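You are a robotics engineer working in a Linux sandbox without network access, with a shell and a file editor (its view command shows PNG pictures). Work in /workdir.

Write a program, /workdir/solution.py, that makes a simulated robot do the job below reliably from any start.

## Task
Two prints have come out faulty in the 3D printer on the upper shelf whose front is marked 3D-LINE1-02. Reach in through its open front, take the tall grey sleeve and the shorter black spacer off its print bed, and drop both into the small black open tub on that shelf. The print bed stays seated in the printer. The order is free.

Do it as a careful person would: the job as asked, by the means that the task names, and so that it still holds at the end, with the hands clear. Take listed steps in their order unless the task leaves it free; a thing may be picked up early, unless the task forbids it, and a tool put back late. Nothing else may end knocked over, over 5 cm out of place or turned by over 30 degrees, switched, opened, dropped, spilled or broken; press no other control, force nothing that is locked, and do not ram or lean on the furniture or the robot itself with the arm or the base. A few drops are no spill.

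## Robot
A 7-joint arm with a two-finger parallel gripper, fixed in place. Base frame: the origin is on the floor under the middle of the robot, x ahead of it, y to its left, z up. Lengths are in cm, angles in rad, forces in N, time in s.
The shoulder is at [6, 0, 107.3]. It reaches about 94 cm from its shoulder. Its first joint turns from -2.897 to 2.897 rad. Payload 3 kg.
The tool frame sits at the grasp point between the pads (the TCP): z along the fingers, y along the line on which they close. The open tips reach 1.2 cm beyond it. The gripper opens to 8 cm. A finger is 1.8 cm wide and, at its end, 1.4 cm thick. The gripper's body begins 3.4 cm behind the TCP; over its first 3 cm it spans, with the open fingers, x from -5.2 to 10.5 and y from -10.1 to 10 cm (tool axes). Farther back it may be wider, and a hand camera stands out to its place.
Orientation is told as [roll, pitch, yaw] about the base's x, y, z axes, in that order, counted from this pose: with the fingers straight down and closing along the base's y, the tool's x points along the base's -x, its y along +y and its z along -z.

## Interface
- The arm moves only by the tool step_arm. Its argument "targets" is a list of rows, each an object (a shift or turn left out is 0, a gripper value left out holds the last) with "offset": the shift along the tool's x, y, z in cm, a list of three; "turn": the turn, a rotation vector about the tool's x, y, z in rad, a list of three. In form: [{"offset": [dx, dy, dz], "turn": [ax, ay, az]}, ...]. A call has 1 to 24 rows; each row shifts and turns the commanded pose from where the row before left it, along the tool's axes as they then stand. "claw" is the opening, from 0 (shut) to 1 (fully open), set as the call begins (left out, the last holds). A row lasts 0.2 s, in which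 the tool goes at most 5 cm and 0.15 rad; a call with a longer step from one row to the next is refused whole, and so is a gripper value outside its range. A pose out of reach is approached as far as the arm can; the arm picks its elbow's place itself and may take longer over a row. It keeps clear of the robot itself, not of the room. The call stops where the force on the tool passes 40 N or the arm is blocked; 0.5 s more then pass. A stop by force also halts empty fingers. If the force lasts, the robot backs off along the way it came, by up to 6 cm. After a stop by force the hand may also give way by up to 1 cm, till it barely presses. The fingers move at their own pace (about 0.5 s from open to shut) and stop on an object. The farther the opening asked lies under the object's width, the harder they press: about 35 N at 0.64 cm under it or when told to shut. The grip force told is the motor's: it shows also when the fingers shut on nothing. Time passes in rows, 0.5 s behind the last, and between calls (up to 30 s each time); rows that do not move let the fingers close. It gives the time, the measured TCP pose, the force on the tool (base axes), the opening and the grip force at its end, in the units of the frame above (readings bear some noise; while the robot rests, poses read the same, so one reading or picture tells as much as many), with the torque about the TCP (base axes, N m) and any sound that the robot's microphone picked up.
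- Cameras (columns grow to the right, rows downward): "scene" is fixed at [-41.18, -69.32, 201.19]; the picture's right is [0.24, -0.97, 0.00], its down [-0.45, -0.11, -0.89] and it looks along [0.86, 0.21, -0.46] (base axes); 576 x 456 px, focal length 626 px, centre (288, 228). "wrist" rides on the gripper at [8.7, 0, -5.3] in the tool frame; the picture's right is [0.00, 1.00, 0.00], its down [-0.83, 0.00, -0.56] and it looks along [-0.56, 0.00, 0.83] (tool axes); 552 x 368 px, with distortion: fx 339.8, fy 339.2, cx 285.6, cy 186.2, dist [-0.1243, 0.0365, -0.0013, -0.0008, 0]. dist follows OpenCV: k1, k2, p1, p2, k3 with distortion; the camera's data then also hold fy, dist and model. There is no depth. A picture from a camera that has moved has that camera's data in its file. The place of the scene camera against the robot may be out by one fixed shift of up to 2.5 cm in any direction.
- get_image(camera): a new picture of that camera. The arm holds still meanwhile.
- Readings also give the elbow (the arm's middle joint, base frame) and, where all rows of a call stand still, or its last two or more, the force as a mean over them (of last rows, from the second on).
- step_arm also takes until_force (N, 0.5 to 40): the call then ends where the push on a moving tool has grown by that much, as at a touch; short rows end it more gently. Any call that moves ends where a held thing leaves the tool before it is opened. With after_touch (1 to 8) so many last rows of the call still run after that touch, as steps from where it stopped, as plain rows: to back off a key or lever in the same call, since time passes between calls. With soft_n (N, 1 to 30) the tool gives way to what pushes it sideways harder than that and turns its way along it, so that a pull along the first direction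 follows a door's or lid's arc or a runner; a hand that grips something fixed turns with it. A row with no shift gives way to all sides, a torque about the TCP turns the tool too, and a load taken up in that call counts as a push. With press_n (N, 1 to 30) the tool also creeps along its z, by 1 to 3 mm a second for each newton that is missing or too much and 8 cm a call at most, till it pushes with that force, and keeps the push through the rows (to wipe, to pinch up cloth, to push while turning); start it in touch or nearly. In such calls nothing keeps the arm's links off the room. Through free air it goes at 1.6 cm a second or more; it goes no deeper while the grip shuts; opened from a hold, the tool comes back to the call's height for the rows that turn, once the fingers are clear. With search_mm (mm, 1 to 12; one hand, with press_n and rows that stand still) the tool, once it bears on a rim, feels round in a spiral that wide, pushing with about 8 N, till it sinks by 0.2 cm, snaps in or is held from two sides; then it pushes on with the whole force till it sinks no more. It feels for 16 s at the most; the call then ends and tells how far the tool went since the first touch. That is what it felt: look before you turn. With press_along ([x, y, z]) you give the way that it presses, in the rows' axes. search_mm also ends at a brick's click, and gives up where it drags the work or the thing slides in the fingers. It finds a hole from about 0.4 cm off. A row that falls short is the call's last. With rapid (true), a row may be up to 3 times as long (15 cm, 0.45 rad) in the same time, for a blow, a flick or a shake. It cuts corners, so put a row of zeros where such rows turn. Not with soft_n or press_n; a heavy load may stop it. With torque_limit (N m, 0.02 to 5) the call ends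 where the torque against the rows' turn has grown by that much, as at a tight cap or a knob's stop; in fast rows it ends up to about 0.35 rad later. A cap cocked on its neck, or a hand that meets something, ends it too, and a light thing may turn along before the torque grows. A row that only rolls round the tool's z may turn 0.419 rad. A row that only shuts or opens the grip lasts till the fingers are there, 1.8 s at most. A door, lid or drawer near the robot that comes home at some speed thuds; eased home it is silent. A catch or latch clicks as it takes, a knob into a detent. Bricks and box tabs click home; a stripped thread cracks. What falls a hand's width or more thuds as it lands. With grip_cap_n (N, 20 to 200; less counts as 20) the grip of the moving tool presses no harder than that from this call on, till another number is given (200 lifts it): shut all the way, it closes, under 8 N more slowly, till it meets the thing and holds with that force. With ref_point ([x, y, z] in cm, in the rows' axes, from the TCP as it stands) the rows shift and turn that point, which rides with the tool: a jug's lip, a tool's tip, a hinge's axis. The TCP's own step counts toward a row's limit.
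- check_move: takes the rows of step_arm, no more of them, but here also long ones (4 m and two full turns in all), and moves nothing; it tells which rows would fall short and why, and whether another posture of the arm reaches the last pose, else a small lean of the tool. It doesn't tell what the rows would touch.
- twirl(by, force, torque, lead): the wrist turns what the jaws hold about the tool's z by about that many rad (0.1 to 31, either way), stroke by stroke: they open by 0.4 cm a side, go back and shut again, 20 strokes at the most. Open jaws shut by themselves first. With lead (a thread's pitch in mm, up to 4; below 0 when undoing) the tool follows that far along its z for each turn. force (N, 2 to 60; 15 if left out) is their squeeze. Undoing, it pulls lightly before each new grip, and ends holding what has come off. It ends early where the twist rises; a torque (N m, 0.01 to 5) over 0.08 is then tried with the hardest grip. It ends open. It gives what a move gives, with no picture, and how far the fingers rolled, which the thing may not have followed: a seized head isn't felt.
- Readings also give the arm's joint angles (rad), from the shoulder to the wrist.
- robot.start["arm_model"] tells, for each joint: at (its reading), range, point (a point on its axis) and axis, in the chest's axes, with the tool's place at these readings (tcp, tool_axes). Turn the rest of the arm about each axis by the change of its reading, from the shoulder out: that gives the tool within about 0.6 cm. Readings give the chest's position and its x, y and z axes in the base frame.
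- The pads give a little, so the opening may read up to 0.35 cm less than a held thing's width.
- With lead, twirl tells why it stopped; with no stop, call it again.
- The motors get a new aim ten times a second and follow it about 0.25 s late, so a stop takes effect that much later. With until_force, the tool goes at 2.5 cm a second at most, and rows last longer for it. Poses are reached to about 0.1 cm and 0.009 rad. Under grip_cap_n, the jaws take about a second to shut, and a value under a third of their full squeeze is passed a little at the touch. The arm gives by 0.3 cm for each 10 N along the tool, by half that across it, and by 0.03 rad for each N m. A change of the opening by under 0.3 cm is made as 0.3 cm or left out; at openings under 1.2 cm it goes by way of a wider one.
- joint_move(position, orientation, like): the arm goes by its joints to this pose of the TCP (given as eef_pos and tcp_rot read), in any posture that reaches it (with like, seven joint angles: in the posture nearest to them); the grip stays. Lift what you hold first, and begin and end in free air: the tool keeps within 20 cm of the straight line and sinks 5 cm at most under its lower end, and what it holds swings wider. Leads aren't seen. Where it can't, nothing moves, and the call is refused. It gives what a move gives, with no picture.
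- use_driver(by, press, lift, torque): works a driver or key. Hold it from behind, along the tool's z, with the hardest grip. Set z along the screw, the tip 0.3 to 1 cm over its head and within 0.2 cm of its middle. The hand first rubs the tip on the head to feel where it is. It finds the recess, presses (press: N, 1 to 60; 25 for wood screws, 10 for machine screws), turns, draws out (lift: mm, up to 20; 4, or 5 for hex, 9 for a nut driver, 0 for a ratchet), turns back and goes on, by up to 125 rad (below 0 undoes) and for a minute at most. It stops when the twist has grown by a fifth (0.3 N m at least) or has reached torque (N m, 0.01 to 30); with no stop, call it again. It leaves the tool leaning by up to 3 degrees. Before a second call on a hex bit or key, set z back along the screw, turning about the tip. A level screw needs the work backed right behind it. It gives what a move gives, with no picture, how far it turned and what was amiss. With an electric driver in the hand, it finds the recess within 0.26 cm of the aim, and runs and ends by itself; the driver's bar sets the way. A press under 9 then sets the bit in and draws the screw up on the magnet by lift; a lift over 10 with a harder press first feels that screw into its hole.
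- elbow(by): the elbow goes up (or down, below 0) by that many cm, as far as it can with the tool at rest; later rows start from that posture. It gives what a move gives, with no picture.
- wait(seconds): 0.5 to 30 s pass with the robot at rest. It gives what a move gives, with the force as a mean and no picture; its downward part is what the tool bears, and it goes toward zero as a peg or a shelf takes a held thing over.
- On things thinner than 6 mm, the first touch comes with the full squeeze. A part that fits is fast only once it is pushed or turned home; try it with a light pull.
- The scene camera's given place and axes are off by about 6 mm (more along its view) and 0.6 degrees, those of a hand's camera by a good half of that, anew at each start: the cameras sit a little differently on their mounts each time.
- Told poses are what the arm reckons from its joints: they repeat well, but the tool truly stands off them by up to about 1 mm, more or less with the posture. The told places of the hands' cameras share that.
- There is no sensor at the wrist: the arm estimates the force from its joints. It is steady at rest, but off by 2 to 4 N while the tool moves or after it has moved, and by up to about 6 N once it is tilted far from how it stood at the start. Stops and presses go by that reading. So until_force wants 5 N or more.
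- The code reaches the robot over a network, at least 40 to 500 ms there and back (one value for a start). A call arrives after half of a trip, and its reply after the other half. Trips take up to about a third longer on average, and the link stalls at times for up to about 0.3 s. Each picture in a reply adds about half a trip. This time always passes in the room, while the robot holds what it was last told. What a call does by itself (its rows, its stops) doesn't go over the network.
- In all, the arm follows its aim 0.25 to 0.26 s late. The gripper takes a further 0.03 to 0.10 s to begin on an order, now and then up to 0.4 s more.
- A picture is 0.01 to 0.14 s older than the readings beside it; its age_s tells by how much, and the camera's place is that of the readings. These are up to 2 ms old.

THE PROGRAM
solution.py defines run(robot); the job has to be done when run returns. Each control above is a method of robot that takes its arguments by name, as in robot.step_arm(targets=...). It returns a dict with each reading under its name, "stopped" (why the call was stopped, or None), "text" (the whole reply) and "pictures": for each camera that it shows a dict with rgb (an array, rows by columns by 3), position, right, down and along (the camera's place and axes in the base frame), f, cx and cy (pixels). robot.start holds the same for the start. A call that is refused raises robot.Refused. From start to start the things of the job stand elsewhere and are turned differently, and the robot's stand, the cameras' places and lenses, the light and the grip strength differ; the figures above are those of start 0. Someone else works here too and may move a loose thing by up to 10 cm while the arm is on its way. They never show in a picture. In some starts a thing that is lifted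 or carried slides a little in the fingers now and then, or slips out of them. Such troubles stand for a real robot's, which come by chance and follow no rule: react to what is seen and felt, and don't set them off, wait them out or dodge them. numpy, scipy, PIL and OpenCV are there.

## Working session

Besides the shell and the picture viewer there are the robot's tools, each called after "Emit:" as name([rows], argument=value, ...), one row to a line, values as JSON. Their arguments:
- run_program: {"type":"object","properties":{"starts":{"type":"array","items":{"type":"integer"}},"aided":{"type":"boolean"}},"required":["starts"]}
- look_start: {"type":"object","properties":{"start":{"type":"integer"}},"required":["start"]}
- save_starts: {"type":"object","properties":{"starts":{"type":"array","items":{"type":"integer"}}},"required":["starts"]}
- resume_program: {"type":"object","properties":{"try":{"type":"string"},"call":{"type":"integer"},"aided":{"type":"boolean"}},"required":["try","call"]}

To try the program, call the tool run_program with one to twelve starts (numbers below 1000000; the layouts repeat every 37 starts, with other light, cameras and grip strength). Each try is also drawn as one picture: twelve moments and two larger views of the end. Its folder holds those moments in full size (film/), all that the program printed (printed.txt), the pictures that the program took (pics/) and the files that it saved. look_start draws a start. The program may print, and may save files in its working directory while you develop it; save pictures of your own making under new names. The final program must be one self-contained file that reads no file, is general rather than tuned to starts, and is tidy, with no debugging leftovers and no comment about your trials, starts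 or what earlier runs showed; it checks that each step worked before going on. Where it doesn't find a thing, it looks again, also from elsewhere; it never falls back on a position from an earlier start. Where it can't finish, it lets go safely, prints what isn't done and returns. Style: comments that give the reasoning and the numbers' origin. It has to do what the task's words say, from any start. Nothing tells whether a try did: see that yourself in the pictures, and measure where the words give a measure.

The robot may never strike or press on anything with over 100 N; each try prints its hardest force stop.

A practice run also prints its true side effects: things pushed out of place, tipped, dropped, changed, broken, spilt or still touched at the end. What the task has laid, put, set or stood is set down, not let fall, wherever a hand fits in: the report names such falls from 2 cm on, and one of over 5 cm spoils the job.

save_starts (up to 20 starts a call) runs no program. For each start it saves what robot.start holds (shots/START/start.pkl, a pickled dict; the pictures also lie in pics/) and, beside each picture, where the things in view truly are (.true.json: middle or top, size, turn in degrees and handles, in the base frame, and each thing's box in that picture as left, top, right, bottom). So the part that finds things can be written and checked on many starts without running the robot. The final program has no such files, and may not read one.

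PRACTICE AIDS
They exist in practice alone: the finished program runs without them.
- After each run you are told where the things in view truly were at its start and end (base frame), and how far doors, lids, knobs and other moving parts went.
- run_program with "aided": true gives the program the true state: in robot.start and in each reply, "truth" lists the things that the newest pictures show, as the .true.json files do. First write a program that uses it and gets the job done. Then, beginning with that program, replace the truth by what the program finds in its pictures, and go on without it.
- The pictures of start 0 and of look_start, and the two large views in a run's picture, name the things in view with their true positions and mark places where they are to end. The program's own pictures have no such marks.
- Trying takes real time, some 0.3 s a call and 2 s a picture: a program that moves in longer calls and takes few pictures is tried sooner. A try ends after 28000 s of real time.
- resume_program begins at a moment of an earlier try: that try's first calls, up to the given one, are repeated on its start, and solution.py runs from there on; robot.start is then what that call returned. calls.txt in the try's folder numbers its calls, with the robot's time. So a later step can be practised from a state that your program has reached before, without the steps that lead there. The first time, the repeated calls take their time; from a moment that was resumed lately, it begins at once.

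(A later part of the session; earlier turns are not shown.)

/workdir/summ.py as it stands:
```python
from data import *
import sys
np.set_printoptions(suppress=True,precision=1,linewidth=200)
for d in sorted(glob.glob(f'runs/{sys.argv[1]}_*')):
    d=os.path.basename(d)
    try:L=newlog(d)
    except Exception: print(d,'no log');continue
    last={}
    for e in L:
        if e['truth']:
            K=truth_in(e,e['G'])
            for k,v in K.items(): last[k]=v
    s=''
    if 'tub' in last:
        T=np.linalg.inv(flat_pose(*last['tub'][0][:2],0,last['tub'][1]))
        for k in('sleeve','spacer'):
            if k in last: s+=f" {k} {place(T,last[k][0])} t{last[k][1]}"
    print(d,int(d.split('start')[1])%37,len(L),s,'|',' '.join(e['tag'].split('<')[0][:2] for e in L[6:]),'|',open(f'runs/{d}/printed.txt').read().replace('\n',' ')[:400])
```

View /workdir/runs/039_start120/film.png

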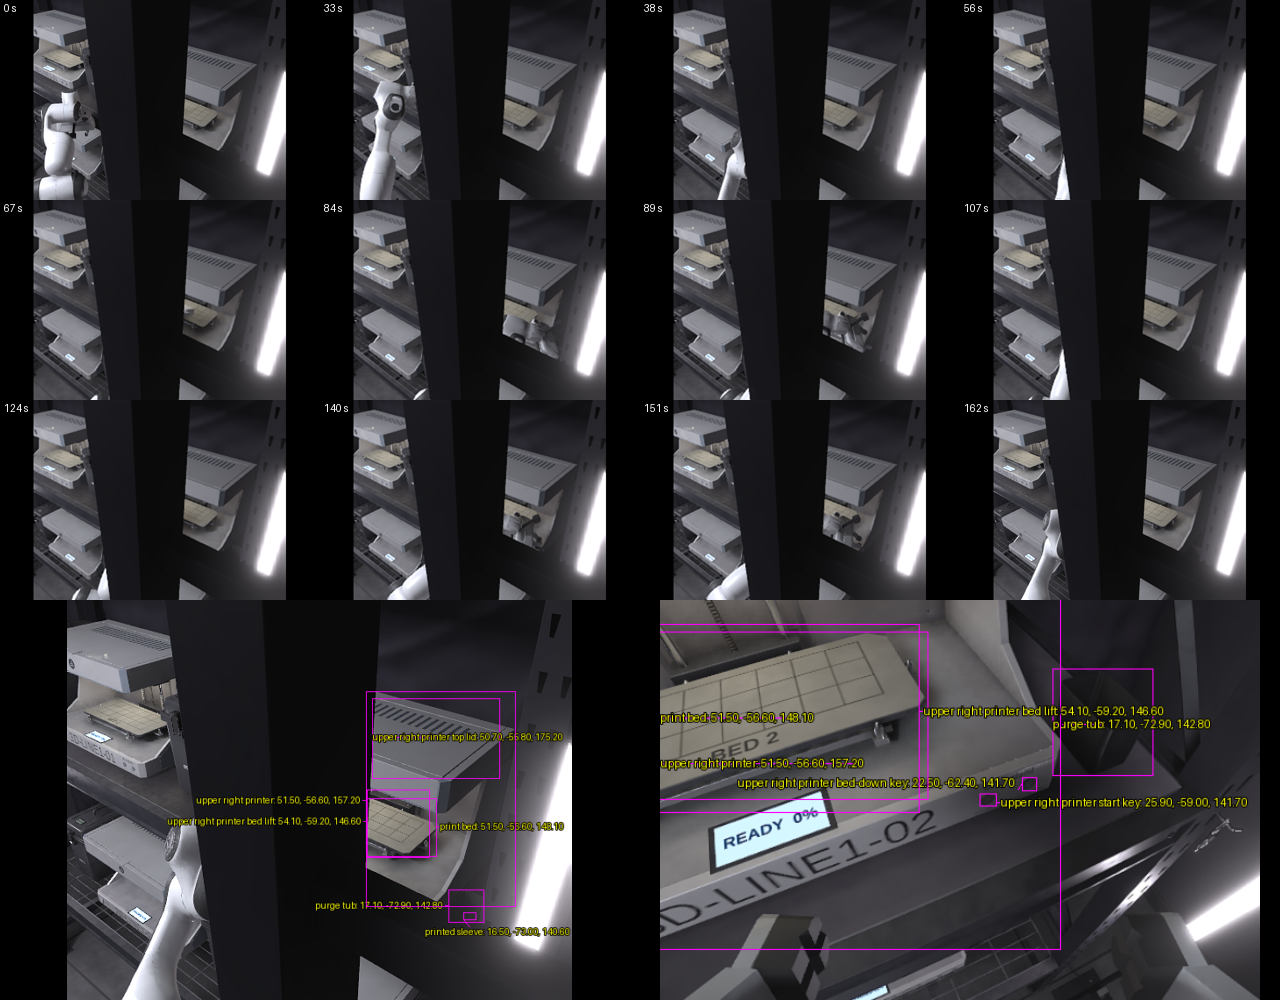

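Emit:
run_program(starts=[123,124,125,126,128,129,130,131,132,134,135], aided=true)

```text
start 123: the program ran to its end; ended at 170 s after 61 calls; force stops 0; side effects: none; picture: runs/040_start123/film.png
truly, at the start (base frame, cm): printed sleeve middle [67.0, 10.0, 151.7], turned -90.0 degrees; purge tub middle [60.9, -24.5, 142.8], turned -50.0 degrees; printed spacer middle [66.5, 19.0, 150.5], turned -90.0 degrees; upper right printer start key middle [55.0, -8.4, 141.7], slid to -0.0 (shut 0.0, open 0.2); upper right printer bed-down key middle [55.0, -13.2, 141.7], slid to -0.0 (shut 0.0, open 0.2); snap hook middle [43.6, -37.0, 130.9], turned -90.0 degrees; print bed middle [71.5, 11.4, 148.1], turned -90.0 degrees
truly, at the end (base frame, cm): printed sleeve middle [61.2, -21.9, 142.5], turned -130.0 degrees; purge tub middle [60.5, -23.7, 142.8], turned -48.0 degrees; upper right printer start key middle [55.0, -8.4, 141.7], slid to -0.0 (shut 0.0, open 0.2); upper right printer bed-down key middle [55.0, -13.2, 141.7], slid to -0.0 (shut 0.0, open 0.2); upper right printer top lid middle [70.3, 11.4, 175.2], turned to -0.0 degrees (shut 0.0, open 100.0); print bed middle [71.5, 11.4, 148.1], turned -90.0 degrees; upper right printer middle [71.5, 11.4, 157.2], turned -90.0 degrees; upper right printer bed lift middle [75.1, 11.4, 146.6], slid to -0.0 (shut -0.2, open 16.9)
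truly, parts that move: upper right printer start key slides from 0 (shut) to 2 (open) mm: -0 at the start, -0 to -0 on the way, -0 at the end; upper right printer bed-down key slides from 0 (shut) to 2 (open) mm: -0 at the start, -0 to -0 on the way, -0 at the end; upper right printer top lid turns from 0 (shut) to 100 (open) degrees: -0 at the start, -0 to -0 on the way, -0 at the end; upper right printer bed lift slides from -2 (shut) to 169 (open) mm: -0 at the start, -0 to -0 on the way, -0 at the end; upper right printer power switch turns from -11 (shut) to 11 (open) degrees: 11 at the start, 11 to 11 on the way, 11 at the end
Trying again: the black spacer is no longer where it was.

start 124: the program ran to its end; ended at 149 s after 55 calls; force stops 0; side effects: none; picture: runs/040_start124/film.png
truly, at the start (base frame, cm): printed sleeve middle [54.4, 54.4, 151.7], turned -45.0 degrees; purge tub middle [75.1, 26.7, 142.8], turned 149.0 degrees; printed spacer middle [47.7, 60.5, 150.5], turned -45.0 degrees; upper right printer bed-down key middle [62.4, 29.6, 141.7], slid to -0.0 (shut 0.0, open 0.2); upper right printer start key middle [59.0, 32.9, 141.7], slid to -0.0 (shut 0.0, open 0.2)
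truly, at the end (base frame, cm): purge tub middle [74.3, 27.1, 142.8], turned 152.0 degrees; upper right printer start key middle [59.0, 32.9, 141.7], slid to -0.0 (shut 0.0, open 0.2); upper right printer bed-down key middle [62.4, 29.6, 141.7], slid to -0.0 (shut 0.0, open 0.2); upper right printer top lid middle [55.8, 57.8, 175.2], turned to -0.0 degrees (shut 0.0, open 100.0); print bed middle [56.6, 58.6, 148.1], turned -45.0 degrees; upper right printer middle [56.6, 58.6, 157.2], turned -45.0 degrees; upper right printer bed lift middle [59.2, 61.2, 146.6], slid to -0.0 (shut -0.2, open 16.9)
truly, parts that move: upper right printer bed-down key slides from 0 (shut) to 2 (open) mm: -0 at the start, -0 to -0 on the way, -0 at the end; upper right printer start key slides from 0 (shut) to 2 (open) mm: -0 at the start, -0 to -0 on the way, -0 at the end; upper right printer top lid turns from 0 (shut) to 100 (open) degrees: -0 at the start, -0 to -0 on the way, -0 at the end; upper right printer bed lift slides from -2 (shut) to 169 (open) mm: -0 at the start, -0 to -0 on the way, -0 at the end; upper right printer power switch turns from -11 (shut) to 11 (open) degrees: 11 at the start, 11 to 11 on the way, 11 at the end

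start 125: the program ran to its end; ended at 136 s after 54 calls; force stops 0; side effects: none; picture: runs/040_start125/film.png
truly, at the start (base frame, cm): printed sleeve middle [72.0, -5.0, 151.7], turned -90.0 degrees; purge tub middle [67.4, -41.4, 142.8], turned 31.0 degrees; printed spacer middle [71.5, 4.0, 150.5], turned -90.0 degrees; upper right printer start key middle [60.0, -23.4, 141.7], slid to -0.0 (shut 0.0, open 0.2); upper right printer bed-down key middle [60.0, -28.2, 141.7], slid to -0.0 (shut 0.0, open 0.2); upper right printer power switch middle [59.7, 20.2, 142.0], turned to 11.0 degrees (shut -11.0, open 11.0); print bed middle [76.5, -3.6, 148.1], turned -90.0 degrees; upper right printer bed lift middle [80.1, -3.6, 146.6], slid to -0.0 (shut -0.2, open 16.9); upper right printer middle [76.5, -3.6, 157.2], turned -90.0 degrees; printed spacer middle [57.0, 33.0, 140.9], turned -90.0 degrees
truly, at the end (base frame, cm): printed sleeve middle [66.0, -41.3, 140.7], turned -142.0 degrees; purge tub middle [66.7, -40.7, 142.8], turned 29.0 degrees; printed spacer middle [66.4, -38.1, 143.0], turned -132.0 degrees; upper right printer start key middle [60.0, -23.4, 141.7], slid to -0.0 (shut 0.0, open 0.2); upper right printer bed-down key middle [60.0, -28.2, 141.7], slid to -0.0 (shut 0.0, open 0.2); upper right printer top lid middle [75.3, -3.6, 175.2], turned to -0.0 degrees (shut 0.0, open 100.0); print bed middle [76.5, -3.6, 148.1], turned -90.0 degrees; upper right printer middle [76.5, -3.6, 157.2], turned -90.0 degrees; upper right printer bed lift middle [80.1, -3.6, 146.6], slid to -0.0 (shut -0.2, open 16.9)
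truly, parts that move: upper right printer start key slides from 0 (shut) to 2 (open) mm: -0 at the start, -0 to -0 on the way, -0 at the end; upper right printer bed-down key slides from 0 (shut) to 2 (open) mm: -0 at the start, -0 to -0 on the way, -0 at the end; upper right printer power switch turns from -11 (shut) to 11 (open) degrees: 11 at the start, 11 to 11 on the way, 11 at the end; upper right printer bed lift slides from -2 (shut) to 169 (open) mm: -0 at the start, -0 to -0 on the way, -0 at the end; upper right printer top lid turns from 0 (shut) to 100 (open) degrees: -0 at the start, -0 to -0 on the way, -0 at the end

start 126: the program ran to its end; ended at 172 s after 61 calls; force stops 0; side effects: none; picture: runs/040_start126/film.png
truly, at the start (base frame, cm): printed sleeve middle [57.0, 0.0, 151.7], turned -90.0 degrees; purge tub middle [52.7, -36.2, 142.8], turned -133.0 degrees; printed spacer middle [56.5, 9.0, 150.5], turned -90.0 degrees; upper right printer start key middle [45.0, -18.4, 141.7], slid to -0.0 (shut 0.0, open 0.2); print bed middle [61.5, 1.4, 148.1], turned -90.0 degrees; upper right printer bed lift middle [65.1, 1.4, 146.6], slid to -0.0 (shut -0.2, open 16.9)
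truly, at the end (base frame, cm): printed sleeve middle [51.9, -34.7, 142.5], turned -128.0 degrees; purge tub middle [52.2, -35.4, 142.8], turned -132.0 degrees; printed spacer middle [53.6, -37.4, 141.3], turned -95.0 degrees; upper right printer start key middle [45.0, -18.4, 141.7], slid to -0.0 (shut 0.0, open 0.2); upper right printer bed-down key middle [45.0, -23.2, 141.7], slid to -0.0 (shut 0.0, open 0.2); upper right printer top lid middle [60.3, 1.4, 175.2], turned to -0.0 degrees (shut 0.0, open 100.0); print bed middle [61.5, 1.4, 148.1], turned -90.0 degrees; upper right printer middle [61.5, 1.4, 157.2], turned -90.0 degrees; upper right printer bed lift middle [65.1, 1.4, 146.6], slid to -0.0 (shut -0.2, open 16.9)
truly, parts that move: upper right printer start key slides from 0 (shut) to 2 (open) mm: -0 at the start, -0 to -0 on the way, -0 at the end; upper right printer bed lift slides from -2 (shut) to 169 (open) mm: -0 at the start, -0 to -0 on the way, -0 at the end; upper right printer top lid turns from 0 (shut) to 100 (open) degrees: -0 at the start, -0 to -0 on the way, -0 at the end; upper right printer power switch turns from -11 (shut) to 11 (open) degrees: 11 at the start, 11 to 11 on the way, 11 at the end; upper right printer print head slides from -211 (shut) to 211 (open) mm: -205 at the start, -205 to -205 on the way, -205 at the end; upper right printer bed-down key slides from 0 (shut) to 2 (open) mm: -0 at the start, -0 to -0 on the way, -0 at the end
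Trying again: the black spacer is no longer where it was.

start 128: the program ran to its end; ended at 133 s after 52 calls; force stops 0; side effects: none; picture: runs/040_start128/film.png
truly, at the start (base frame, cm): printed sleeve middle [47.4, 47.4, 151.7], turned -45.0 degrees; purge tub middle [67.7, 16.1, 142.8], turned -166.0 degrees; printed spacer middle [40.7, 53.4, 150.5], turned -45.0 degrees; upper right printer bed-down key middle [55.3, 22.5, 141.7], slid to -0.0 (shut 0.0, open 0.2); upper right printer start key middle [51.9, 25.9, 141.7], slid to -0.0 (shut 0.0, open 0.2)
truly, at the end (base frame, cm): printed sleeve middle [66.0, 18.4, 142.5], turned -107.0 degrees; purge tub middle [67.5, 16.5, 142.8], turned -165.0 degrees; upper right printer start key middle [51.9, 25.9, 141.7], slid to -0.0 (shut 0.0, open 0.2); upper right printer bed-down key middle [55.3, 22.5, 141.7], slid to -0.0 (shut 0.0, open 0.2); upper right printer top lid middle [48.7, 50.7, 175.2], turned to -0.0 degrees (shut 0.0, open 100.0); print bed middle [49.6, 51.5, 148.1], turned -45.0 degrees; upper right printer middle [49.6, 51.5, 157.2], turned -45.0 degrees; upper right printer bed lift middle [52.1, 54.1, 146.6], slid to -0.0 (shut -0.2, open 16.9)
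truly, parts that move: upper right printer bed-down key slides from 0 (shut) to 2 (open) mm: -0 at the start, -0 to -0 on the way, -0 at the end; upper right printer start key slides from 0 (shut) to 2 (open) mm: -0 at the start, -0 to -0 on the way, -0 at the end; upper right printer bed lift slides from -2 (shut) to 169 (open) mm: -0 at the start, -0 to -0 on the way, -0 at the end; upper right printer top lid turns from 0 (shut) to 100 (open) degrees: -0 at the start, -0 to -0 on the way, -0 at the end; upper right printer power switch turns from -11 (shut) to 11 (open) degrees: 11 at the start, 11 to 11 on the way, 11 at the end

start 129: the program ran to its end; ended at 167 s after 62 calls; force stops 0; side effects: none; picture: runs/040_start129/film.png
truly, at the start (base frame, cm): printed sleeve middle [33.2, 33.2, 151.7], turned -45.0 degrees; purge tub middle [51.0, 0.8, 142.8], turned 41.0 degrees; printed spacer middle [26.5, 39.2, 150.5], turned -45.0 degrees; upper right printer bed-down key middle [41.1, 8.3, 141.7], slid to -0.0 (shut 0.0, open 0.2); upper right printer start key middle [37.8, 11.7, 141.7], slid to -0.0 (shut 0.0, open 0.2)
truly, at the end (base frame, cm): purge tub middle [50.6, 1.1, 142.8], turned 40.0 degrees; printed spacer middle [49.8, 3.3, 143.0], turned -115.0 degrees; upper right printer start key middle [37.8, 11.7, 141.7], slid to -0.0 (shut 0.0, open 0.2); upper right printer bed-down key middle [41.1, 8.3, 141.7], slid to -0.0 (shut 0.0, open 0.2); upper right printer top lid middle [34.6, 36.6, 175.2], turned to -0.0 degrees (shut 0.0, open 100.0); print bed middle [35.4, 37.4, 148.1], turned -45.0 degrees; upper right printer middle [35.4, 37.4, 157.2], turned -45.0 degrees; upper right printer bed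 lift middle [38.0, 40.0, 146.6], slid to -0.0 (shut -0.2, open 16.9)
truly, parts that move: upper right printer bed-down key slides from 0 (shut) to 2 (open) mm: -0 at the start, -0 to -0 on the way, -0 at the end; upper right printer start key slides from 0 (shut) to 2 (open) mm: -0 at the start, -0 to -0 on the way, -0 at the end; upper right printer top lid turns from 0 (shut) to 100 (open) degrees: -0 at the start, -0 to -0 on the way, -0 at the end; upper right printer bed lift slides from -2 (shut) to 169 (open) mm: -0 at the start, -0 to -0 on the way, -0 at the end; upper right printer power switch turns from -11 (shut) to 11 (open) degrees: 11 at the start, 11 to 11 on the way, 11 at the end

start 130: the program ran to its end; ended at 164 s after 62 calls; force stops 0; side effects: none; picture: runs/040_start130/film.png
truly, at the start (base frame, cm): printed sleeve middle [47.0, 20.0, 151.7], turned -90.0 degrees; purge tub middle [41.8, -14.9, 142.8], turned -64.0 degrees; printed spacer middle [46.5, 29.0, 150.5], turned -90.0 degrees; upper right printer power switch middle [34.7, 45.2, 142.0], turned to 11.0 degrees (shut -11.0, open 11.0); printed spacer middle [32.0, 58.0, 140.9], turned -90.0 degrees; print bed middle [51.5, 21.4, 148.1], turned -90.0 degrees; upper right printer bed lift middle [55.1, 21.4, 146.6], slid to -0.0 (shut -0.2, open 16.9)
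truly, at the end (base frame, cm): printed sleeve middle [44.6, -13.2, 142.5], turned -157.0 degrees; purge tub middle [42.7, -14.1, 142.8], turned -69.0 degrees; upper right printer start key middle [35.0, 1.6, 141.7], slid to -0.0 (shut 0.0, open 0.2); upper right printer bed-down key middle [35.0, -3.2, 141.7], slid to -0.0 (shut 0.0, open 0.2); print bed middle [51.5, 21.4, 148.1], turned -90.0 degrees; upper right printer top lid middle [50.3, 21.4, 175.2], turned to -0.0 degrees (shut 0.0, open 100.0); upper right printer middle [51.5, 21.4, 157.2], turned -90.0 degrees; upper right printer bed lift middle [55.1, 21.4, 146.6], slid to -0.0 (shut -0.2, open 16.9); upper right printer power switch middle [34.7, 45.2, 142.0], turned to 11.0 degrees (shut -11.0, open 11.0)
truly, parts that move: upper right printer power switch turns from -11 (shut) to 11 (open) degrees: 11 at the start, 11 to 11 on the way, 11 at the end; upper right printer bed lift slides from -2 (shut) to 169 (open) mm: -0 at the start, -0 to -0 on the way, -0 at the end; upper right printer top lid turns from 0 (shut) to 100 (open) degrees: -0 at the start, -0 to -0 on the way, -0 at the end; upper right printer start key slides from 0 (shut) to 2 (open) mm: -0 at the start, -0 to -0 on the way, -0 at the end; upper right printer bed-down key slides from 0 (shut) to 2 (open) mm: -0 at the start, -0 to -0 on the way, -0 at the end
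Trying again: the black spacer is no longer where it was.

start 131: the program ran to its end; ended at 181 s after 74 calls; force stops 0; side effects: none; picture: runs/040_start131/film.png
truly, at the start (base frame, cm): printed sleeve middle [67.0, -5.0, 151.7], turned -90.0 degrees; purge tub middle [56.1, -41.1, 142.8], turned 170.0 degrees; printed spacer middle [66.5, 4.0, 150.5], turned -90.0 degrees; upper right printer start key middle [55.0, -23.4, 141.7], slid to -0.0 (shut 0.0, open 0.2); upper right printer bed-down key middle [55.0, -28.2, 141.7], slid to -0.0 (shut 0.0, open 0.2); upper right printer power switch middle [54.7, 20.2, 142.0], turned to 11.0 degrees (shut -11.0, open 11.0); print bed middle [71.5, -3.6, 148.1], turned -90.0 degrees; printed spacer middle [52.0, 33.0, 140.9], turned -90.0 degrees; upper right printer bed lift middle [75.1, -3.6, 146.6], slid to -0.0 (shut -0.2, open 16.9)
truly, at the end (base frame, cm): printed sleeve middle [56.1, -41.1, 140.7], turned 144.0 degrees; purge tub middle [55.7, -40.6, 142.8], turned 167.0 degrees; printed spacer middle [55.4, -37.6, 142.9], turned 176.0 degrees; upper right printer start key middle [55.0, -23.4, 141.7], slid to -0.0 (shut 0.0, open 0.2); upper right printer bed-down key middle [55.0, -28.2, 141.7], slid to -0.0 (shut 0.0, open 0.2); upper right printer top lid middle [70.3, -3.6, 175.2], turned to -0.0 degrees (shut 0.0, open 100.0); print bed middle [71.5, -3.6, 148.1], turned -90.0 degrees; upper right printer middle [71.5, -3.6, 157.2], turned -90.0 degrees; upper right printer bed lift middle [75.1, -3.6, 146.6], slid to -0.0 (shut -0.2, open 16.9)
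truly, parts that move: upper right printer start key slides from 0 (shut) to 2 (open) mm: -0 at the start, -0 to -0 on the way, -0 at the end; upper right printer bed-down key slides from 0 (shut) to 2 (open) mm: -0 at the start, -0 to -0 on the way, -0 at the end; upper right printer power switch turns from -11 (shut) to 11 (open) degrees: 11 at the start, 11 to 11 on the way, 11 at the end; upper right printer bed lift slides from -2 (shut) to 169 (open) mm: -0 at the start, -0 to -0 on the way, -0 at the end; upper right printer top lid turns from 0 (shut) to 100 (open) degrees: -0 at the start, -0 to -0 on the way, -0 at the end
  ! stopped in row 8: the held thing left the tool; the commanded pose is now the measured one None t 122.8 [ -6.21 -14.53 152.18] now [-14.6  -24.46 152.48]
Trying again: the move ended early (stopped in row 8: the held thing left the tool; the commanded pose is now the measured one).

start 132: the program ran to its end; ended at 161 s after 63 calls; force stops 0; side effects: none; picture: runs/040_start132/film.png
truly, at the start (base frame, cm): printed sleeve middle [33.2, 40.3, 151.7], turned -45.0 degrees; purge tub middle [53.4, 8.7, 142.8], turned 19.0 degrees; printed spacer middle [26.5, 46.3, 150.5], turned -45.0 degrees; upper right printer bed-down key middle [41.1, 15.4, 141.7], slid to -0.0 (shut 0.0, open 0.2); upper right printer start key middle [37.8, 18.8, 141.7], slid to -0.0 (shut 0.0, open 0.2)
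truly, at the end (base frame, cm): printed sleeve middle [52.5, 6.5, 142.5], turned -111.0 degrees; purge tub middle [52.4, 8.1, 142.8], turned 14.0 degrees; printed spacer middle [53.2, 9.3, 141.3], turned -148.0 degrees; upper right printer start key middle [37.8, 18.8, 141.7], slid to -0.0 (shut 0.0, open 0.2); upper right printer bed-down key middle [41.1, 15.4, 141.7], slid to -0.0 (shut 0.0, open 0.2); upper right printer top lid middle [34.6, 43.6, 175.2], turned to -0.0 degrees (shut 0.0, open 100.0); print bed middle [35.4, 44.5, 148.1], turned -45.0 degrees; upper right printer middle [35.4, 44.5, 157.2], turned -45.0 degrees; upper right printer bed lift middle [38.0, 47.0, 146.6], slid to -0.0 (shut -0.2, open 16.9)
truly, parts that move: upper right printer bed-down key slides from 0 (shut) to 2 (open) mm: -0 at the start, -0 to -0 on the way, -0 at the end; upper right printer start key slides from 0 (shut) to 2 (open) mm: -0 at the start, -0 to -0 on the way, -0 at the end; upper right printer top lid turns from 0 (shut) to 100 (open) degrees: -0 at the start, -0 to -0 on the way, -0 at the end; upper right printer bed lift slides from -2 (shut) to 169 (open) mm: -0 at the start, -0 to -0 on the way, -0 at the end; upper right printer power switch turns from -11 (shut) to 11 (open) degrees: 11 at the start, 11 to 11 on the way, 11 at the end
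Trying again: the black spacer is no longer where it was.

start 134: the program ran to its end; ended at 149 s after 52 calls; force stops 0; side effects: none; picture: runs/040_start134/film.png
truly, at the start (base frame, cm): printed sleeve middle [77.0, -5.0, 151.7], turned -90.0 degrees; purge tub middle [69.7, -39.0, 142.8], turned -2.0 degrees; printed spacer middle [76.5, 4.0, 150.5], turned -90.0 degrees; upper right printer start key middle [65.0, -23.4, 141.7], slid to -0.0 (shut 0.0, open 0.2); upper right printer bed-down key middle [65.0, -28.2, 141.7], slid to -0.0 (shut 0.0, open 0.2); upper right printer power switch middle [64.7, 20.2, 142.0], turned to 11.0 degrees (shut -11.0, open 11.0); print bed middle [81.5, -3.6, 148.1], turned -90.0 degrees; upper right printer bed lift middle [85.1, -3.6, 146.6], slid to -0.0 (shut -0.2, open 16.9); printed spacer middle [62.0, 33.0, 140.9], turned -90.0 degrees
truly, at the end (base frame, cm): printed sleeve middle [68.4, -41.2, 142.5], turned -154.0 degrees; purge tub middle [69.4, -38.9, 142.8], turned -3.0 degrees; upper right printer start key middle [65.0, -23.4, 141.7], slid to -0.0 (shut 0.0, open 0.2); upper right printer bed-down key middle [65.0, -28.2, 141.7], slid to -0.0 (shut 0.0, open 0.2); upper right printer top lid middle [80.3, -3.6, 175.2], turned to -0.0 degrees (shut 0.0, open 100.0); print bed middle [81.5, -3.6, 148.1], turned -90.0 degrees; upper right printer middle [81.5, -3.6, 157.2], turned -90.0 degrees; upper right printer bed lift middle [85.1, -3.6, 146.6], slid to -0.0 (shut -0.2, open 16.9); upper right printer power switch middle [64.7, 20.2, 142.0], turned to 11.0 degrees (shut -11.0, open 11.0)
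truly, parts that move: upper right printer start key slides from 0 (shut) to 2 (open) mm: -0 at the start, -0 to -0 on the way, -0 at the end; upper right printer bed-down key slides from 0 (shut) to 2 (open) mm: -0 at the start, -0 to -0 on the way, -0 at the end; upper right printer power switch turns from -11 (shut) to 11 (open) degrees: 11 at the start, 11 to 11 on the way, 11 at the end; upper right printer bed lift slides from -2 (shut) to 169 (open) mm: -0 at the start, -0 to -0 on the way, -0 at the end; upper right printer top lid turns from 0 (shut) to 100 (open) degrees: -0 at the start, -0 to -0 on the way, -0 at the end; upper right printer print head slides from -211 (shut) to 211 (open) mm: -205 at the start, -205 to -205 on the way, -205 at the end

start 135: the program ran to its end; ended at 142 s after 52 calls; force stops 0; side effects: none; picture: runs/040_start135/film.png
truly, at the start (base frame, cm): printed sleeve middle [67.0, -10.0, 151.7], turned -90.0 degrees; purge tub middle [60.0, -44.9, 142.8], turned -128.0 degrees; printed spacer middle [66.5, -1.0, 150.5], turned -90.0 degrees; upper right printer power switch middle [54.7, 15.2, 142.0], turned to 11.0 degrees (shut -11.0, open 11.0); printed spacer middle [52.0, 28.0, 140.9], turned -90.0 degrees; upper right printer start key middle [55.0, -28.4, 141.7], slid to -0.0 (shut 0.0, open 0.2); print bed middle [71.5, -8.6, 148.1], turned -90.0 degrees
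truly, at the end (base frame, cm): printed sleeve middle [58.7, -43.9, 142.6], turned -148.0 degrees; purge tub middle [59.9, -44.5, 142.8], turned -126.0 degrees; printed spacer middle [61.6, -46.0, 141.3], turned -137.0 degrees; upper right printer start key middle [55.0, -28.4, 141.7], slid to -0.0 (shut 0.0, open 0.2); upper right printer bed-down key middle [55.0, -33.2, 141.7], slid to -0.0 (shut 0.0, open 0.2); upper right printer top lid middle [70.3, -8.6, 175.2], turned to -0.0 degrees (shut 0.0, open 100.0); print bed middle [71.5, -8.6, 148.1], turned -90.0 degrees; upper right printer middle [71.5, -8.6, 157.2], turned -90.0 degrees; upper right printer bed lift middle [75.1, -8.6, 146.6], slid to -0.0 (shut -0.2, open 16.9)
truly, parts that move: upper right printer power switch turns from -11 (shut) to 11 (open) degrees: 11 at the start, 11 to 11 on the way, 11 at the end; upper right printer start key slides from 0 (shut) to 2 (open) mm: -0 at the start, -0 to -0 on the way, -0 at the end; upper right printer bed-down key slides from 0 (shut) to 2 (open) mm: -0 at the start, -0 to -0 on the way, -0 at the end; upper right printer bed lift slides from -2 (shut) to 169 (open) mm: -0 at the start, -0 to -0 on the way, -0 at the end; upper right printer top lid turns from 0 (shut) to 100 (open) degrees: -0 at the start, -0 to -0 on the way, -0 at the end; upper right dry box latch turns from 0 (shut) to 80 (open) degrees: 0 at the start, 0 to 0 on the way, 0 at the end
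```

```bash
cd /workdir && python summ.py 040; cat src/10_arm.py
```

```text
040_start123 12 20  sleeve [ -0.9   1.7 142.5] t0 spacer [  0.3  -1.9 141.3] t0 | si si si ai ch lo si lo si si si ai ch lo | Trying again: the black spacer is no longer where it was. 
040_start124 13 19  sleeve [  0.2   0.5 140.7] t93 spacer [ -0.9  -2.8 142.9] t31 | si si si ai ch lo lo si si si ai ch lo | 
040_start125 14 19  sleeve [ -0.9  -0.2 140.7] t93 spacer [  1.    2.4 143. ] t29 | si si si ai ch lo lo si si si ai ch lo | 
040_start126 15 20  sleeve [  0.3   0.7 142.5] t0 spacer [ -0.5  -2.4 141.3] t0 | si si si ai ch lo si lo si si si ai ch lo | Trying again: the black spacer is no longer where it was. 
040_start128 17 18  sleeve [ -1.    2.2 142.5] t0 spacer [ -0.4  -2.  141.3] t0 | si si si ai ch lo si si si ai ch lo | 
040_start129 18 22  sleeve [ -1.2   0.4 140.7] t93 spacer [  0.8   2.2 143. ] t36 | si si si ai lo ai lo ch lo lo si si si ai ch lo | 
040_start130 19 20  sleeve [ -0.2   2.1 142.5] t0 spacer [ -0.6  -2.7 141.3] t0 | si si si ai ch lo si lo si si si ai ch lo | Trying again: the black spacer is no longer where it was. 
040_start131 20 25  sleeve [  0.5  -0.4 140.7] t93 spacer [ -1.    2.9 142.9] t28 | si si si ai ai ch lo lo si si si lo lo si si si ai ch lo |   ! stopped in row 8: the held thing left the tool; the commanded pose is now the measured one None t 122.8 [ -6.21 -14.53 152.18] now [-14.6  -24.46 152.48] Trying again: the move ended early (stopped in row 8: the held thing left the tool; the commanded pose is now the measured one). 
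040_start132 21 21  sleeve [ -0.3  -1.6 142.5] t0 spacer [  1.1   1.  141.3] t0 | lo si si si ai ch lo si lo si si si ai ch lo | Trying again: the black spacer is no longer where it was. 
040_start134 23 18  sleeve [ -0.9  -2.3 142.5] t0 spacer [  0.8   2.  141.3] t0 | si si si ai ch lo si si si ai ch lo | 
040_start135 24 18  sleeve [ -0.2   1.3 142.6] t44 spacer [ -0.2  -2.3 141.3] t0 | si si si ai ch lo si si si ai ch lo | 
# ---------------------------------------------------------------------------------------------
# Poses (4 x 4 matrices, cm)
# ---------------------------------------------------------------------------------------------

UP = np.array([0.0, 0.0, 1.0])
FINGERS_DOWN = np.diag([-1.0, 1.0, -1.0])  # the tool's axes where tcp_rot reads zero


def pose(position=(0, 0, 0), axes=np.eye(3)):
    matrix = np.zeros(np.broadcast_shapes(np.shape(position)[:-1], axes.shape[:-2]) + (4, 4))
    matrix[..., :3, :3], matrix[..., :3, 3], matrix[..., 3, 3] = axes, position, 1
    return matrix


def turned(axis, degrees):
    return Rotation.from_euler(axis, degrees, degrees=True).as_matrix()


def moved(matrix, shift):
    return pose(matrix[..., :3, 3] + shift, matrix[..., :3, :3])


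def place(matrix, points):
    points = np.asarray(points, float)
    shift = matrix[..., None, :3, 3] if points.ndim > 1 else matrix[..., :3, 3]
    return points @ matrix[..., :3, :3].swapaxes(-1, -2) + shift


def hand(position, yaw, pitch, roll=0.0):
    """Tool poses with the camera on top: yaw turns left, pitch dips the fingers (degrees)."""
    level = np.array([[0.0, 0.0, 1.0], [0.0, -1.0, 0.0], [1.0, 0.0, 0.0]])
    angles = np.stack(np.broadcast_arrays(yaw, pitch, roll), -1)
    return pose(position, turned("ZYX", angles) @ level)


def between(a, b, count):
    """So many poses on the straight way from a to b, b included; a and b may be arrays."""
    a, b = np.broadcast_arrays(a, b)
    share = np.arange(1, count + 1)[:, None] / count
    rest = (a[..., :3, :3].swapaxes(-1, -2) @ b[..., :3, :3]).reshape(-1, 3, 3)
    twists = share * Rotation.from_matrix(rest).as_rotvec()[:, None]
    turns = Rotation.from_rotvec(twists.reshape(-1, 3)).as_matrix()
    a, b = a[..., None, :, :], b[..., None, :, :]
    return pose(a[..., :3, 3] + share * (b - a)[..., :3, 3],
                a[..., :3, :3] @ turns.reshape(a.shape[:-3] + (count, 3, 3)))


def apart(a, b):
    """Distance (cm) and angle (rad) between two poses."""
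    return (np.linalg.norm(b[:3, 3] - a[:3, 3]),
            Rotation.from_matrix(a[:3, :3].T @ b[:3, :3]).magnitude())


def chain(stops, counts):
    """Paths along straight lines through the stops, with so many poses on each leg."""
    stops = np.broadcast_arrays(*stops)
    return np.concatenate([between(*leg) for leg in zip(stops, stops[1:], counts)], -3)


def line(stops, step=2.0):
    """One path through the stops, in steps of at most that many cm and 0.04 rad for each cm."""
    legs = [apart(a, b) for a, b in zip(stops, stops[1:])]
    return chain(stops, [int(max(way, angle / 0.04) / step) + 1 for way, angle in legs])


def evolve(merit, mean, spread, rounds=8, size=120):
    """Cross-entropy search: the parameters with the highest merit, and that merit."""
    random = np.random.default_rng(0)
    mean, spread = np.array(mean, float), np.diag(np.square(spread, dtype=float))
    best = mean
    for _ in range(rounds):
        options = random.multivariate_normal(mean, spread, size, method="eigh")
        options[0], options[1] = best, mean
        merits = merit(options)
        elite = options[np.argsort(-merits)[:size // 8]]
        spread = 0.5 * spread + 0.5 * (elite - mean).T @ (elite - mean) / len(elite)
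        best, mean = elite[0], elite.mean(0)
    return best, merits.max()


# ---------------------------------------------------------------------------------------------
# The arm: a Franka Panda. Nothing keeps it off the room, so every move is played through first.
# ---------------------------------------------------------------------------------------------

SHOULDER = (6.0, 0.0, 107.3)
# The maker's link table (a, alpha, d), and how this robot's readings map to its joint angles.
LINKS = [(0, 0, 0), (0, -90, 0), (0, 90, 31.6), (8.25, 90, 0), (-8.25, -90, 38.4), (0, 90, 0),
         (8.8, 90, 0)]
JOINT_SIGN = np.array([1, 1, 1, -1, 1, -1, 1.0])
JOINT_ZERO = np.array([0, 0, 0, 0, 0, np.pi, np.pi / 4])
FLANGE_TO_TOOL = pose((0, 0, 20.7), turned("z", 135))
ELBOW, WRIST, TOOL = 3, 5, 7  # places in the list of frames: seven links, then the tool
# The elbow is straight at 0.47 rad and the wrist at 0; rows can't be followed through there.
MOST_STRETCHED = 0.6, 0.15

# Balls that cover the links: frame, centre, radius, and the gap that each is to keep. The
# elbow's place is foreseen less well than the hand's, so it keeps the widest gap.
ARM_BALLS = [(frame, *ball, gap) for frame, gap, balls in [
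    (1, 3.5, [(0, 0, 7.5, 6), (0, -12, 0, 6), (0, -17, 0, 6)]),
    (2, 3.5, [(0, 0, -9, 6), (8.25, 7, 0, 5.6), (8.25, 2, 0, 5.7), (4, 3, -3, 5.7)]),
    (3, 3.5, [(0, 0, 2, 5.7), (0, 0, 7.2, 5.6), (-8.25, 8, 0, 6), (-4, 3, 3, 5.7)]),
    (4, 3.0, [(0, 0, -22, 5.8), (0, 4.5, -18, 4.5), (0, 7.5, -14, 3.7)]),
    (4, 2.0, [(0, 8.5, -10, 3.7), (0, 9, -6, 3.9), (0, 3.5, 0, 5.3), (0, 8.3, 0, 5.2)]),
    (5, 1.5, [(0, 0, 1.5, 5.3), (4.4, 1, 1, 5)]),
    (5, 0.8, [(8.8, 5.2, 0, 4.2), (8.8, 1.5, 0, 4.8), (8.8, -2.5, 0, 4.8)]),
    (TOOL, 1.0, [(0, 0, -12.8, 4.7), (2, -6, -12.4, 2.8), (-2, -6, -12.4, 2.8)]),
] for ball in balls]
# The gripper's body as the data sheet gives it (y to 10.1, x from -5.2), and the camera.
ARM_BALLS += [(TOOL, 0, y, z, radius, 0.7) for y in (-7.2, -4.8, -2.4, 0, 2.4, 4.8, 7.2)
              for z, radius in ((-5.3, 2.3), (-7.9, 3.0))]
ARM_BALLS += [(TOOL, side * x, y, z, 1.0, 0.7) for side in (-1, 1) for y in (-9.2, 9.2)
              for x, z in ((1.0, -4.3), (1.2, -6), (1.4, -7.7), (1.5, -9.2))]
ARM_BALLS += [(TOOL, -3.2, 0, -5.4, 2.15, 0.3), (TOOL, 8.9, 0, -6, 2.4, 1.0),
              (TOOL, 5.3, 0, -7.8, 1.8, 1.0)]


def finger_balls(opening):
    """Balls (x, y, z, radius) round the fingers at this opening, in the tool's frame."""
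    return [(0, side * (opening / 2 + out), z, radius) for side in (-1, 1)
            for out, z, radius in ((0.7, 0.3, 1.1), (1.0, -1.3, 1.2), (1.4, -2.7, 1.3))]


def link_frames(joints):
    """Frames of the links and the tool in the base frame, for any array of postures."""
    angles = np.asarray(joints) * JOINT_SIGN + JOINT_ZERO
    frames, frame = [], pose(SHOULDER)
    for k, (a, alpha, d) in enumerate(LINKS):
        spin = np.zeros(angles.shape[:-1] + (4, 4))
        spin[..., 0, 0] = spin[..., 1, 1] = np.cos(angles[..., k])
        spin[..., 1, 0] = np.sin(angles[..., k])
        spin[..., 0, 1] = -spin[..., 1, 0]
        spin[..., 2, 2] = spin[..., 3, 3] = 1
        spin[..., 2, 3] = d
        frame = frame @ pose((a, 0, 0), turned("x", alpha)) @ spin
        frames.append(frame)
    return np.stack(frames + [frame @ FLANGE_TO_TOOL], axis=-3)


def pose_error(frames, goal):
    """Jacobian and the way from the tool to the goal; 30 cm weigh as much as one radian."""
    tool = frames[..., TOOL, :, :]
    axes = frames[..., :TOOL, :3, 2] * JOINT_SIGN[:, None]
    levers = tool[..., None, :3, 3] - frames[..., :TOOL, :3, 3]
    jacobian = np.concatenate([np.cross(axes, levers) / 30, axes], -1).swapaxes(-1, -2)
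    twist = 0.5 * np.cross(tool[..., :3, :3], goal[..., :3, :3], axis=-2).sum(-1)
    return jacobian, np.concatenate([(goal[..., :3, 3] - tool[..., :3, 3]) / 30, twist], -1)


def replay(joints, paths):
    """Postures along each of the tool's paths, and by how much (cm) each pose is missed.

    step_arm takes the least joint motion for each row, which is what the pseudo-inverse gives.
    """
    joints = np.array(np.broadcast_to(joints, (len(paths), 7)))
    postures, misses = [], []
    frames = link_frames(joints)
    for goal in paths.swapaxes(0, 1):
        for share in (0.5, 1.0, 1.0):
            jacobian, error = pose_error(frames, goal)
            square = jacobian @ jacobian.swapaxes(1, 2) + 1e-3 * np.eye(6)
            change = (jacobian.swapaxes(1, 2) @ np.linalg.solve(square, error[..., None]))[..., 0]
            joints = joints + np.clip(share * change, -0.3, 0.3)
            frames = link_frames(joints)
        postures.append(joints)
        misses.append(30 * np.linalg.norm(pose_error(frames, goal)[1], axis=-1))
    return np.stack(postures, 1), np.stack(misses, 1)


def swing_elbow(joints, rise):
    """Postures while the elbow rises by that many cm (or sinks) and the tool rests."""
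    postures, first = [joints], link_frames(joints)
    for _ in range(30):
        frames = link_frames(joints)
        jacobian, error = pose_error(frames, first[TOOL])
        idle = np.linalg.svd(jacobian)[2][-1]  # the joint motion that doesn't move the tool
        slope = (link_frames(joints + 0.01 * idle) - frames)[ELBOW, 2, 3] / 0.01
        rest = rise - (frames - first)[ELBOW, 2, 3]
        if abs(slope) < 1 or abs(rest) < 0.1:
            break
        joints = joints + idle * np.clip(rest / slope, -0.1, 0.1) + np.linalg.pinv(jacobian) @ error
        postures.append(joints)
    return np.array(postures)


def box(u, v, z):
    """An upright box as (pose, half sizes), from its three ranges."""
    ranges = np.array([u, v, z], float)
    return pose(ranges.mean(1)), np.ptp(ranges, axis=1) / 2


def plank(v, a, b, depth):
    """A box whose front edge runs from a to b, both (u, z), and which reaches depth behind it."""
    (u0, z0), (u1, z1) = a, b
    axes = turned("y", np.degrees(np.arctan2(u1 - u0, z1 - z0)))
    centre = np.array([(u0 + u1) / 2, np.mean(v), (z0 + z1) / 2]) + axes[:, 0] * depth / 2
    return pose(centre, axes), np.array([depth, np.ptp(v), np.hypot(u1 - u0, z1 - z0)]) / 2


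def gaps(points, boxes):
    """Distance from each point to the nearest of the boxes; below zero inside of one."""
    nearest = np.full(points.shape[:-1], np.inf)
    for frame, half in boxes:
        out = np.abs((points - frame[:3, 3]) @ frame[:3, :3]) - half
        x, y, z = np.moveaxis(out, -1, 0)
        outside = np.sqrt(np.maximum(x, 0) ** 2 + np.maximum(y, 0) ** 2 + np.maximum(z, 0) ** 2)
        nearest = np.minimum(nearest, outside + np.minimum(np.maximum(np.maximum(x, y), z), 0))
    return nearest


# The robot's own mast with its head, in the base frame.
MAST = [box((-20.5, -14.5), (14.5, 20.5), (70, 165)), box((-24, -7), (10.5, 25), (154, 167))]

# ---------------------------------------------------------------------------------------------
# The furniture in the printer's frame: the origin is on the floor under the middle of the bed,
# u points into the printer, v to the left, z up. Sizes are measured with the hand camera.
# ---------------------------------------------------------------------------------------------

SHELF_Z, DECK_Z, BED_Z, ROOF_Z = 138.9, 144.7, 148.5, 175.5
FRONT_U, SIDE_V = -16.5, 29.2
PRINTER_SPACING = 104.8  # the shelf's other printer stands that far to the left

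FURNITURE = [
    box((-27, 40), (-49.3, 250), (130.5, SHELF_Z)),          # shelf with its front beam
    box((-27, 40), (-49.3, 250), (0, 92)),                   # what stands on the shelf below
    box((-26.5, -21.3), (-49.3, -42.5), (0, 250)),           # the rack's upright
    box((-33, -26), (-50, -46), (125, 135)),                 # hook on it
    box((-22, 40), (-47, -44), (138, 143.5)),                # level brace
    plank((-47.2, -44.2), (-22.2, 141), (12.4, 190), 2.6),   # slanted brace
    box((-300, 40), (-90, -50), (0, 250)),                   # lamp, wall and the next rack
    box((-97, -74), (41, 62), (0, 100)),                     # post in the aisle
    box((-19, 30), (42, 70), (SHELF_Z, 175)),                # dry box
    box((-21, -18), (35, 38), (SHELF_Z, 143)),               # spare part on the shelf
    box((FRONT_U, 16.5), (-SIDE_V, SIDE_V), (SHELF_Z, DECK_Z)),
    box((-17.4, -16), (22.5, 25), (140, 143.5)),             # power switch
    box((-17, -16), (-25.8, -18.6), (140.6, 142.8)),         # start key and bed-down key
    box((-8, 8), (-16.5, 16.5), (147.6, BED_Z)),             # the bed, with its corners cut
    box((-7, 7), (-17.5, 17.5), (147.6, BED_Z)),
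    box((-9.8, 9), (-13, 13), (DECK_Z, 148)),                # the bed's carrier
    box((-1.2, 1.2), (-19, 19), (DECK_Z, 148.4)),
    box((8.5, 16.5), (-SIDE_V, SIDE_V), (DECK_Z, ROOF_Z)),   # back wall with the bed's lift
    box((FRONT_U, 16.5), (-SIDE_V, SIDE_V), (168.3, ROOF_Z)),
    box((-10.7, -8.8), (-21.5, 21.5), (167.4, 169)),         # light bar under the roof
    box((-3.7, 3.7), (16.4, 24.6), (165.3, 169)),            # parked print head
] + [plank(v, *edge) for v in ((-SIDE_V, -27.9), (27.9, SIDE_V))  # side walls: slant and foot
     for edge in (((-3, 149.7), (2, 168.5), 12), ((-11, DECK_Z), (-3, 149.7), 5))]
```

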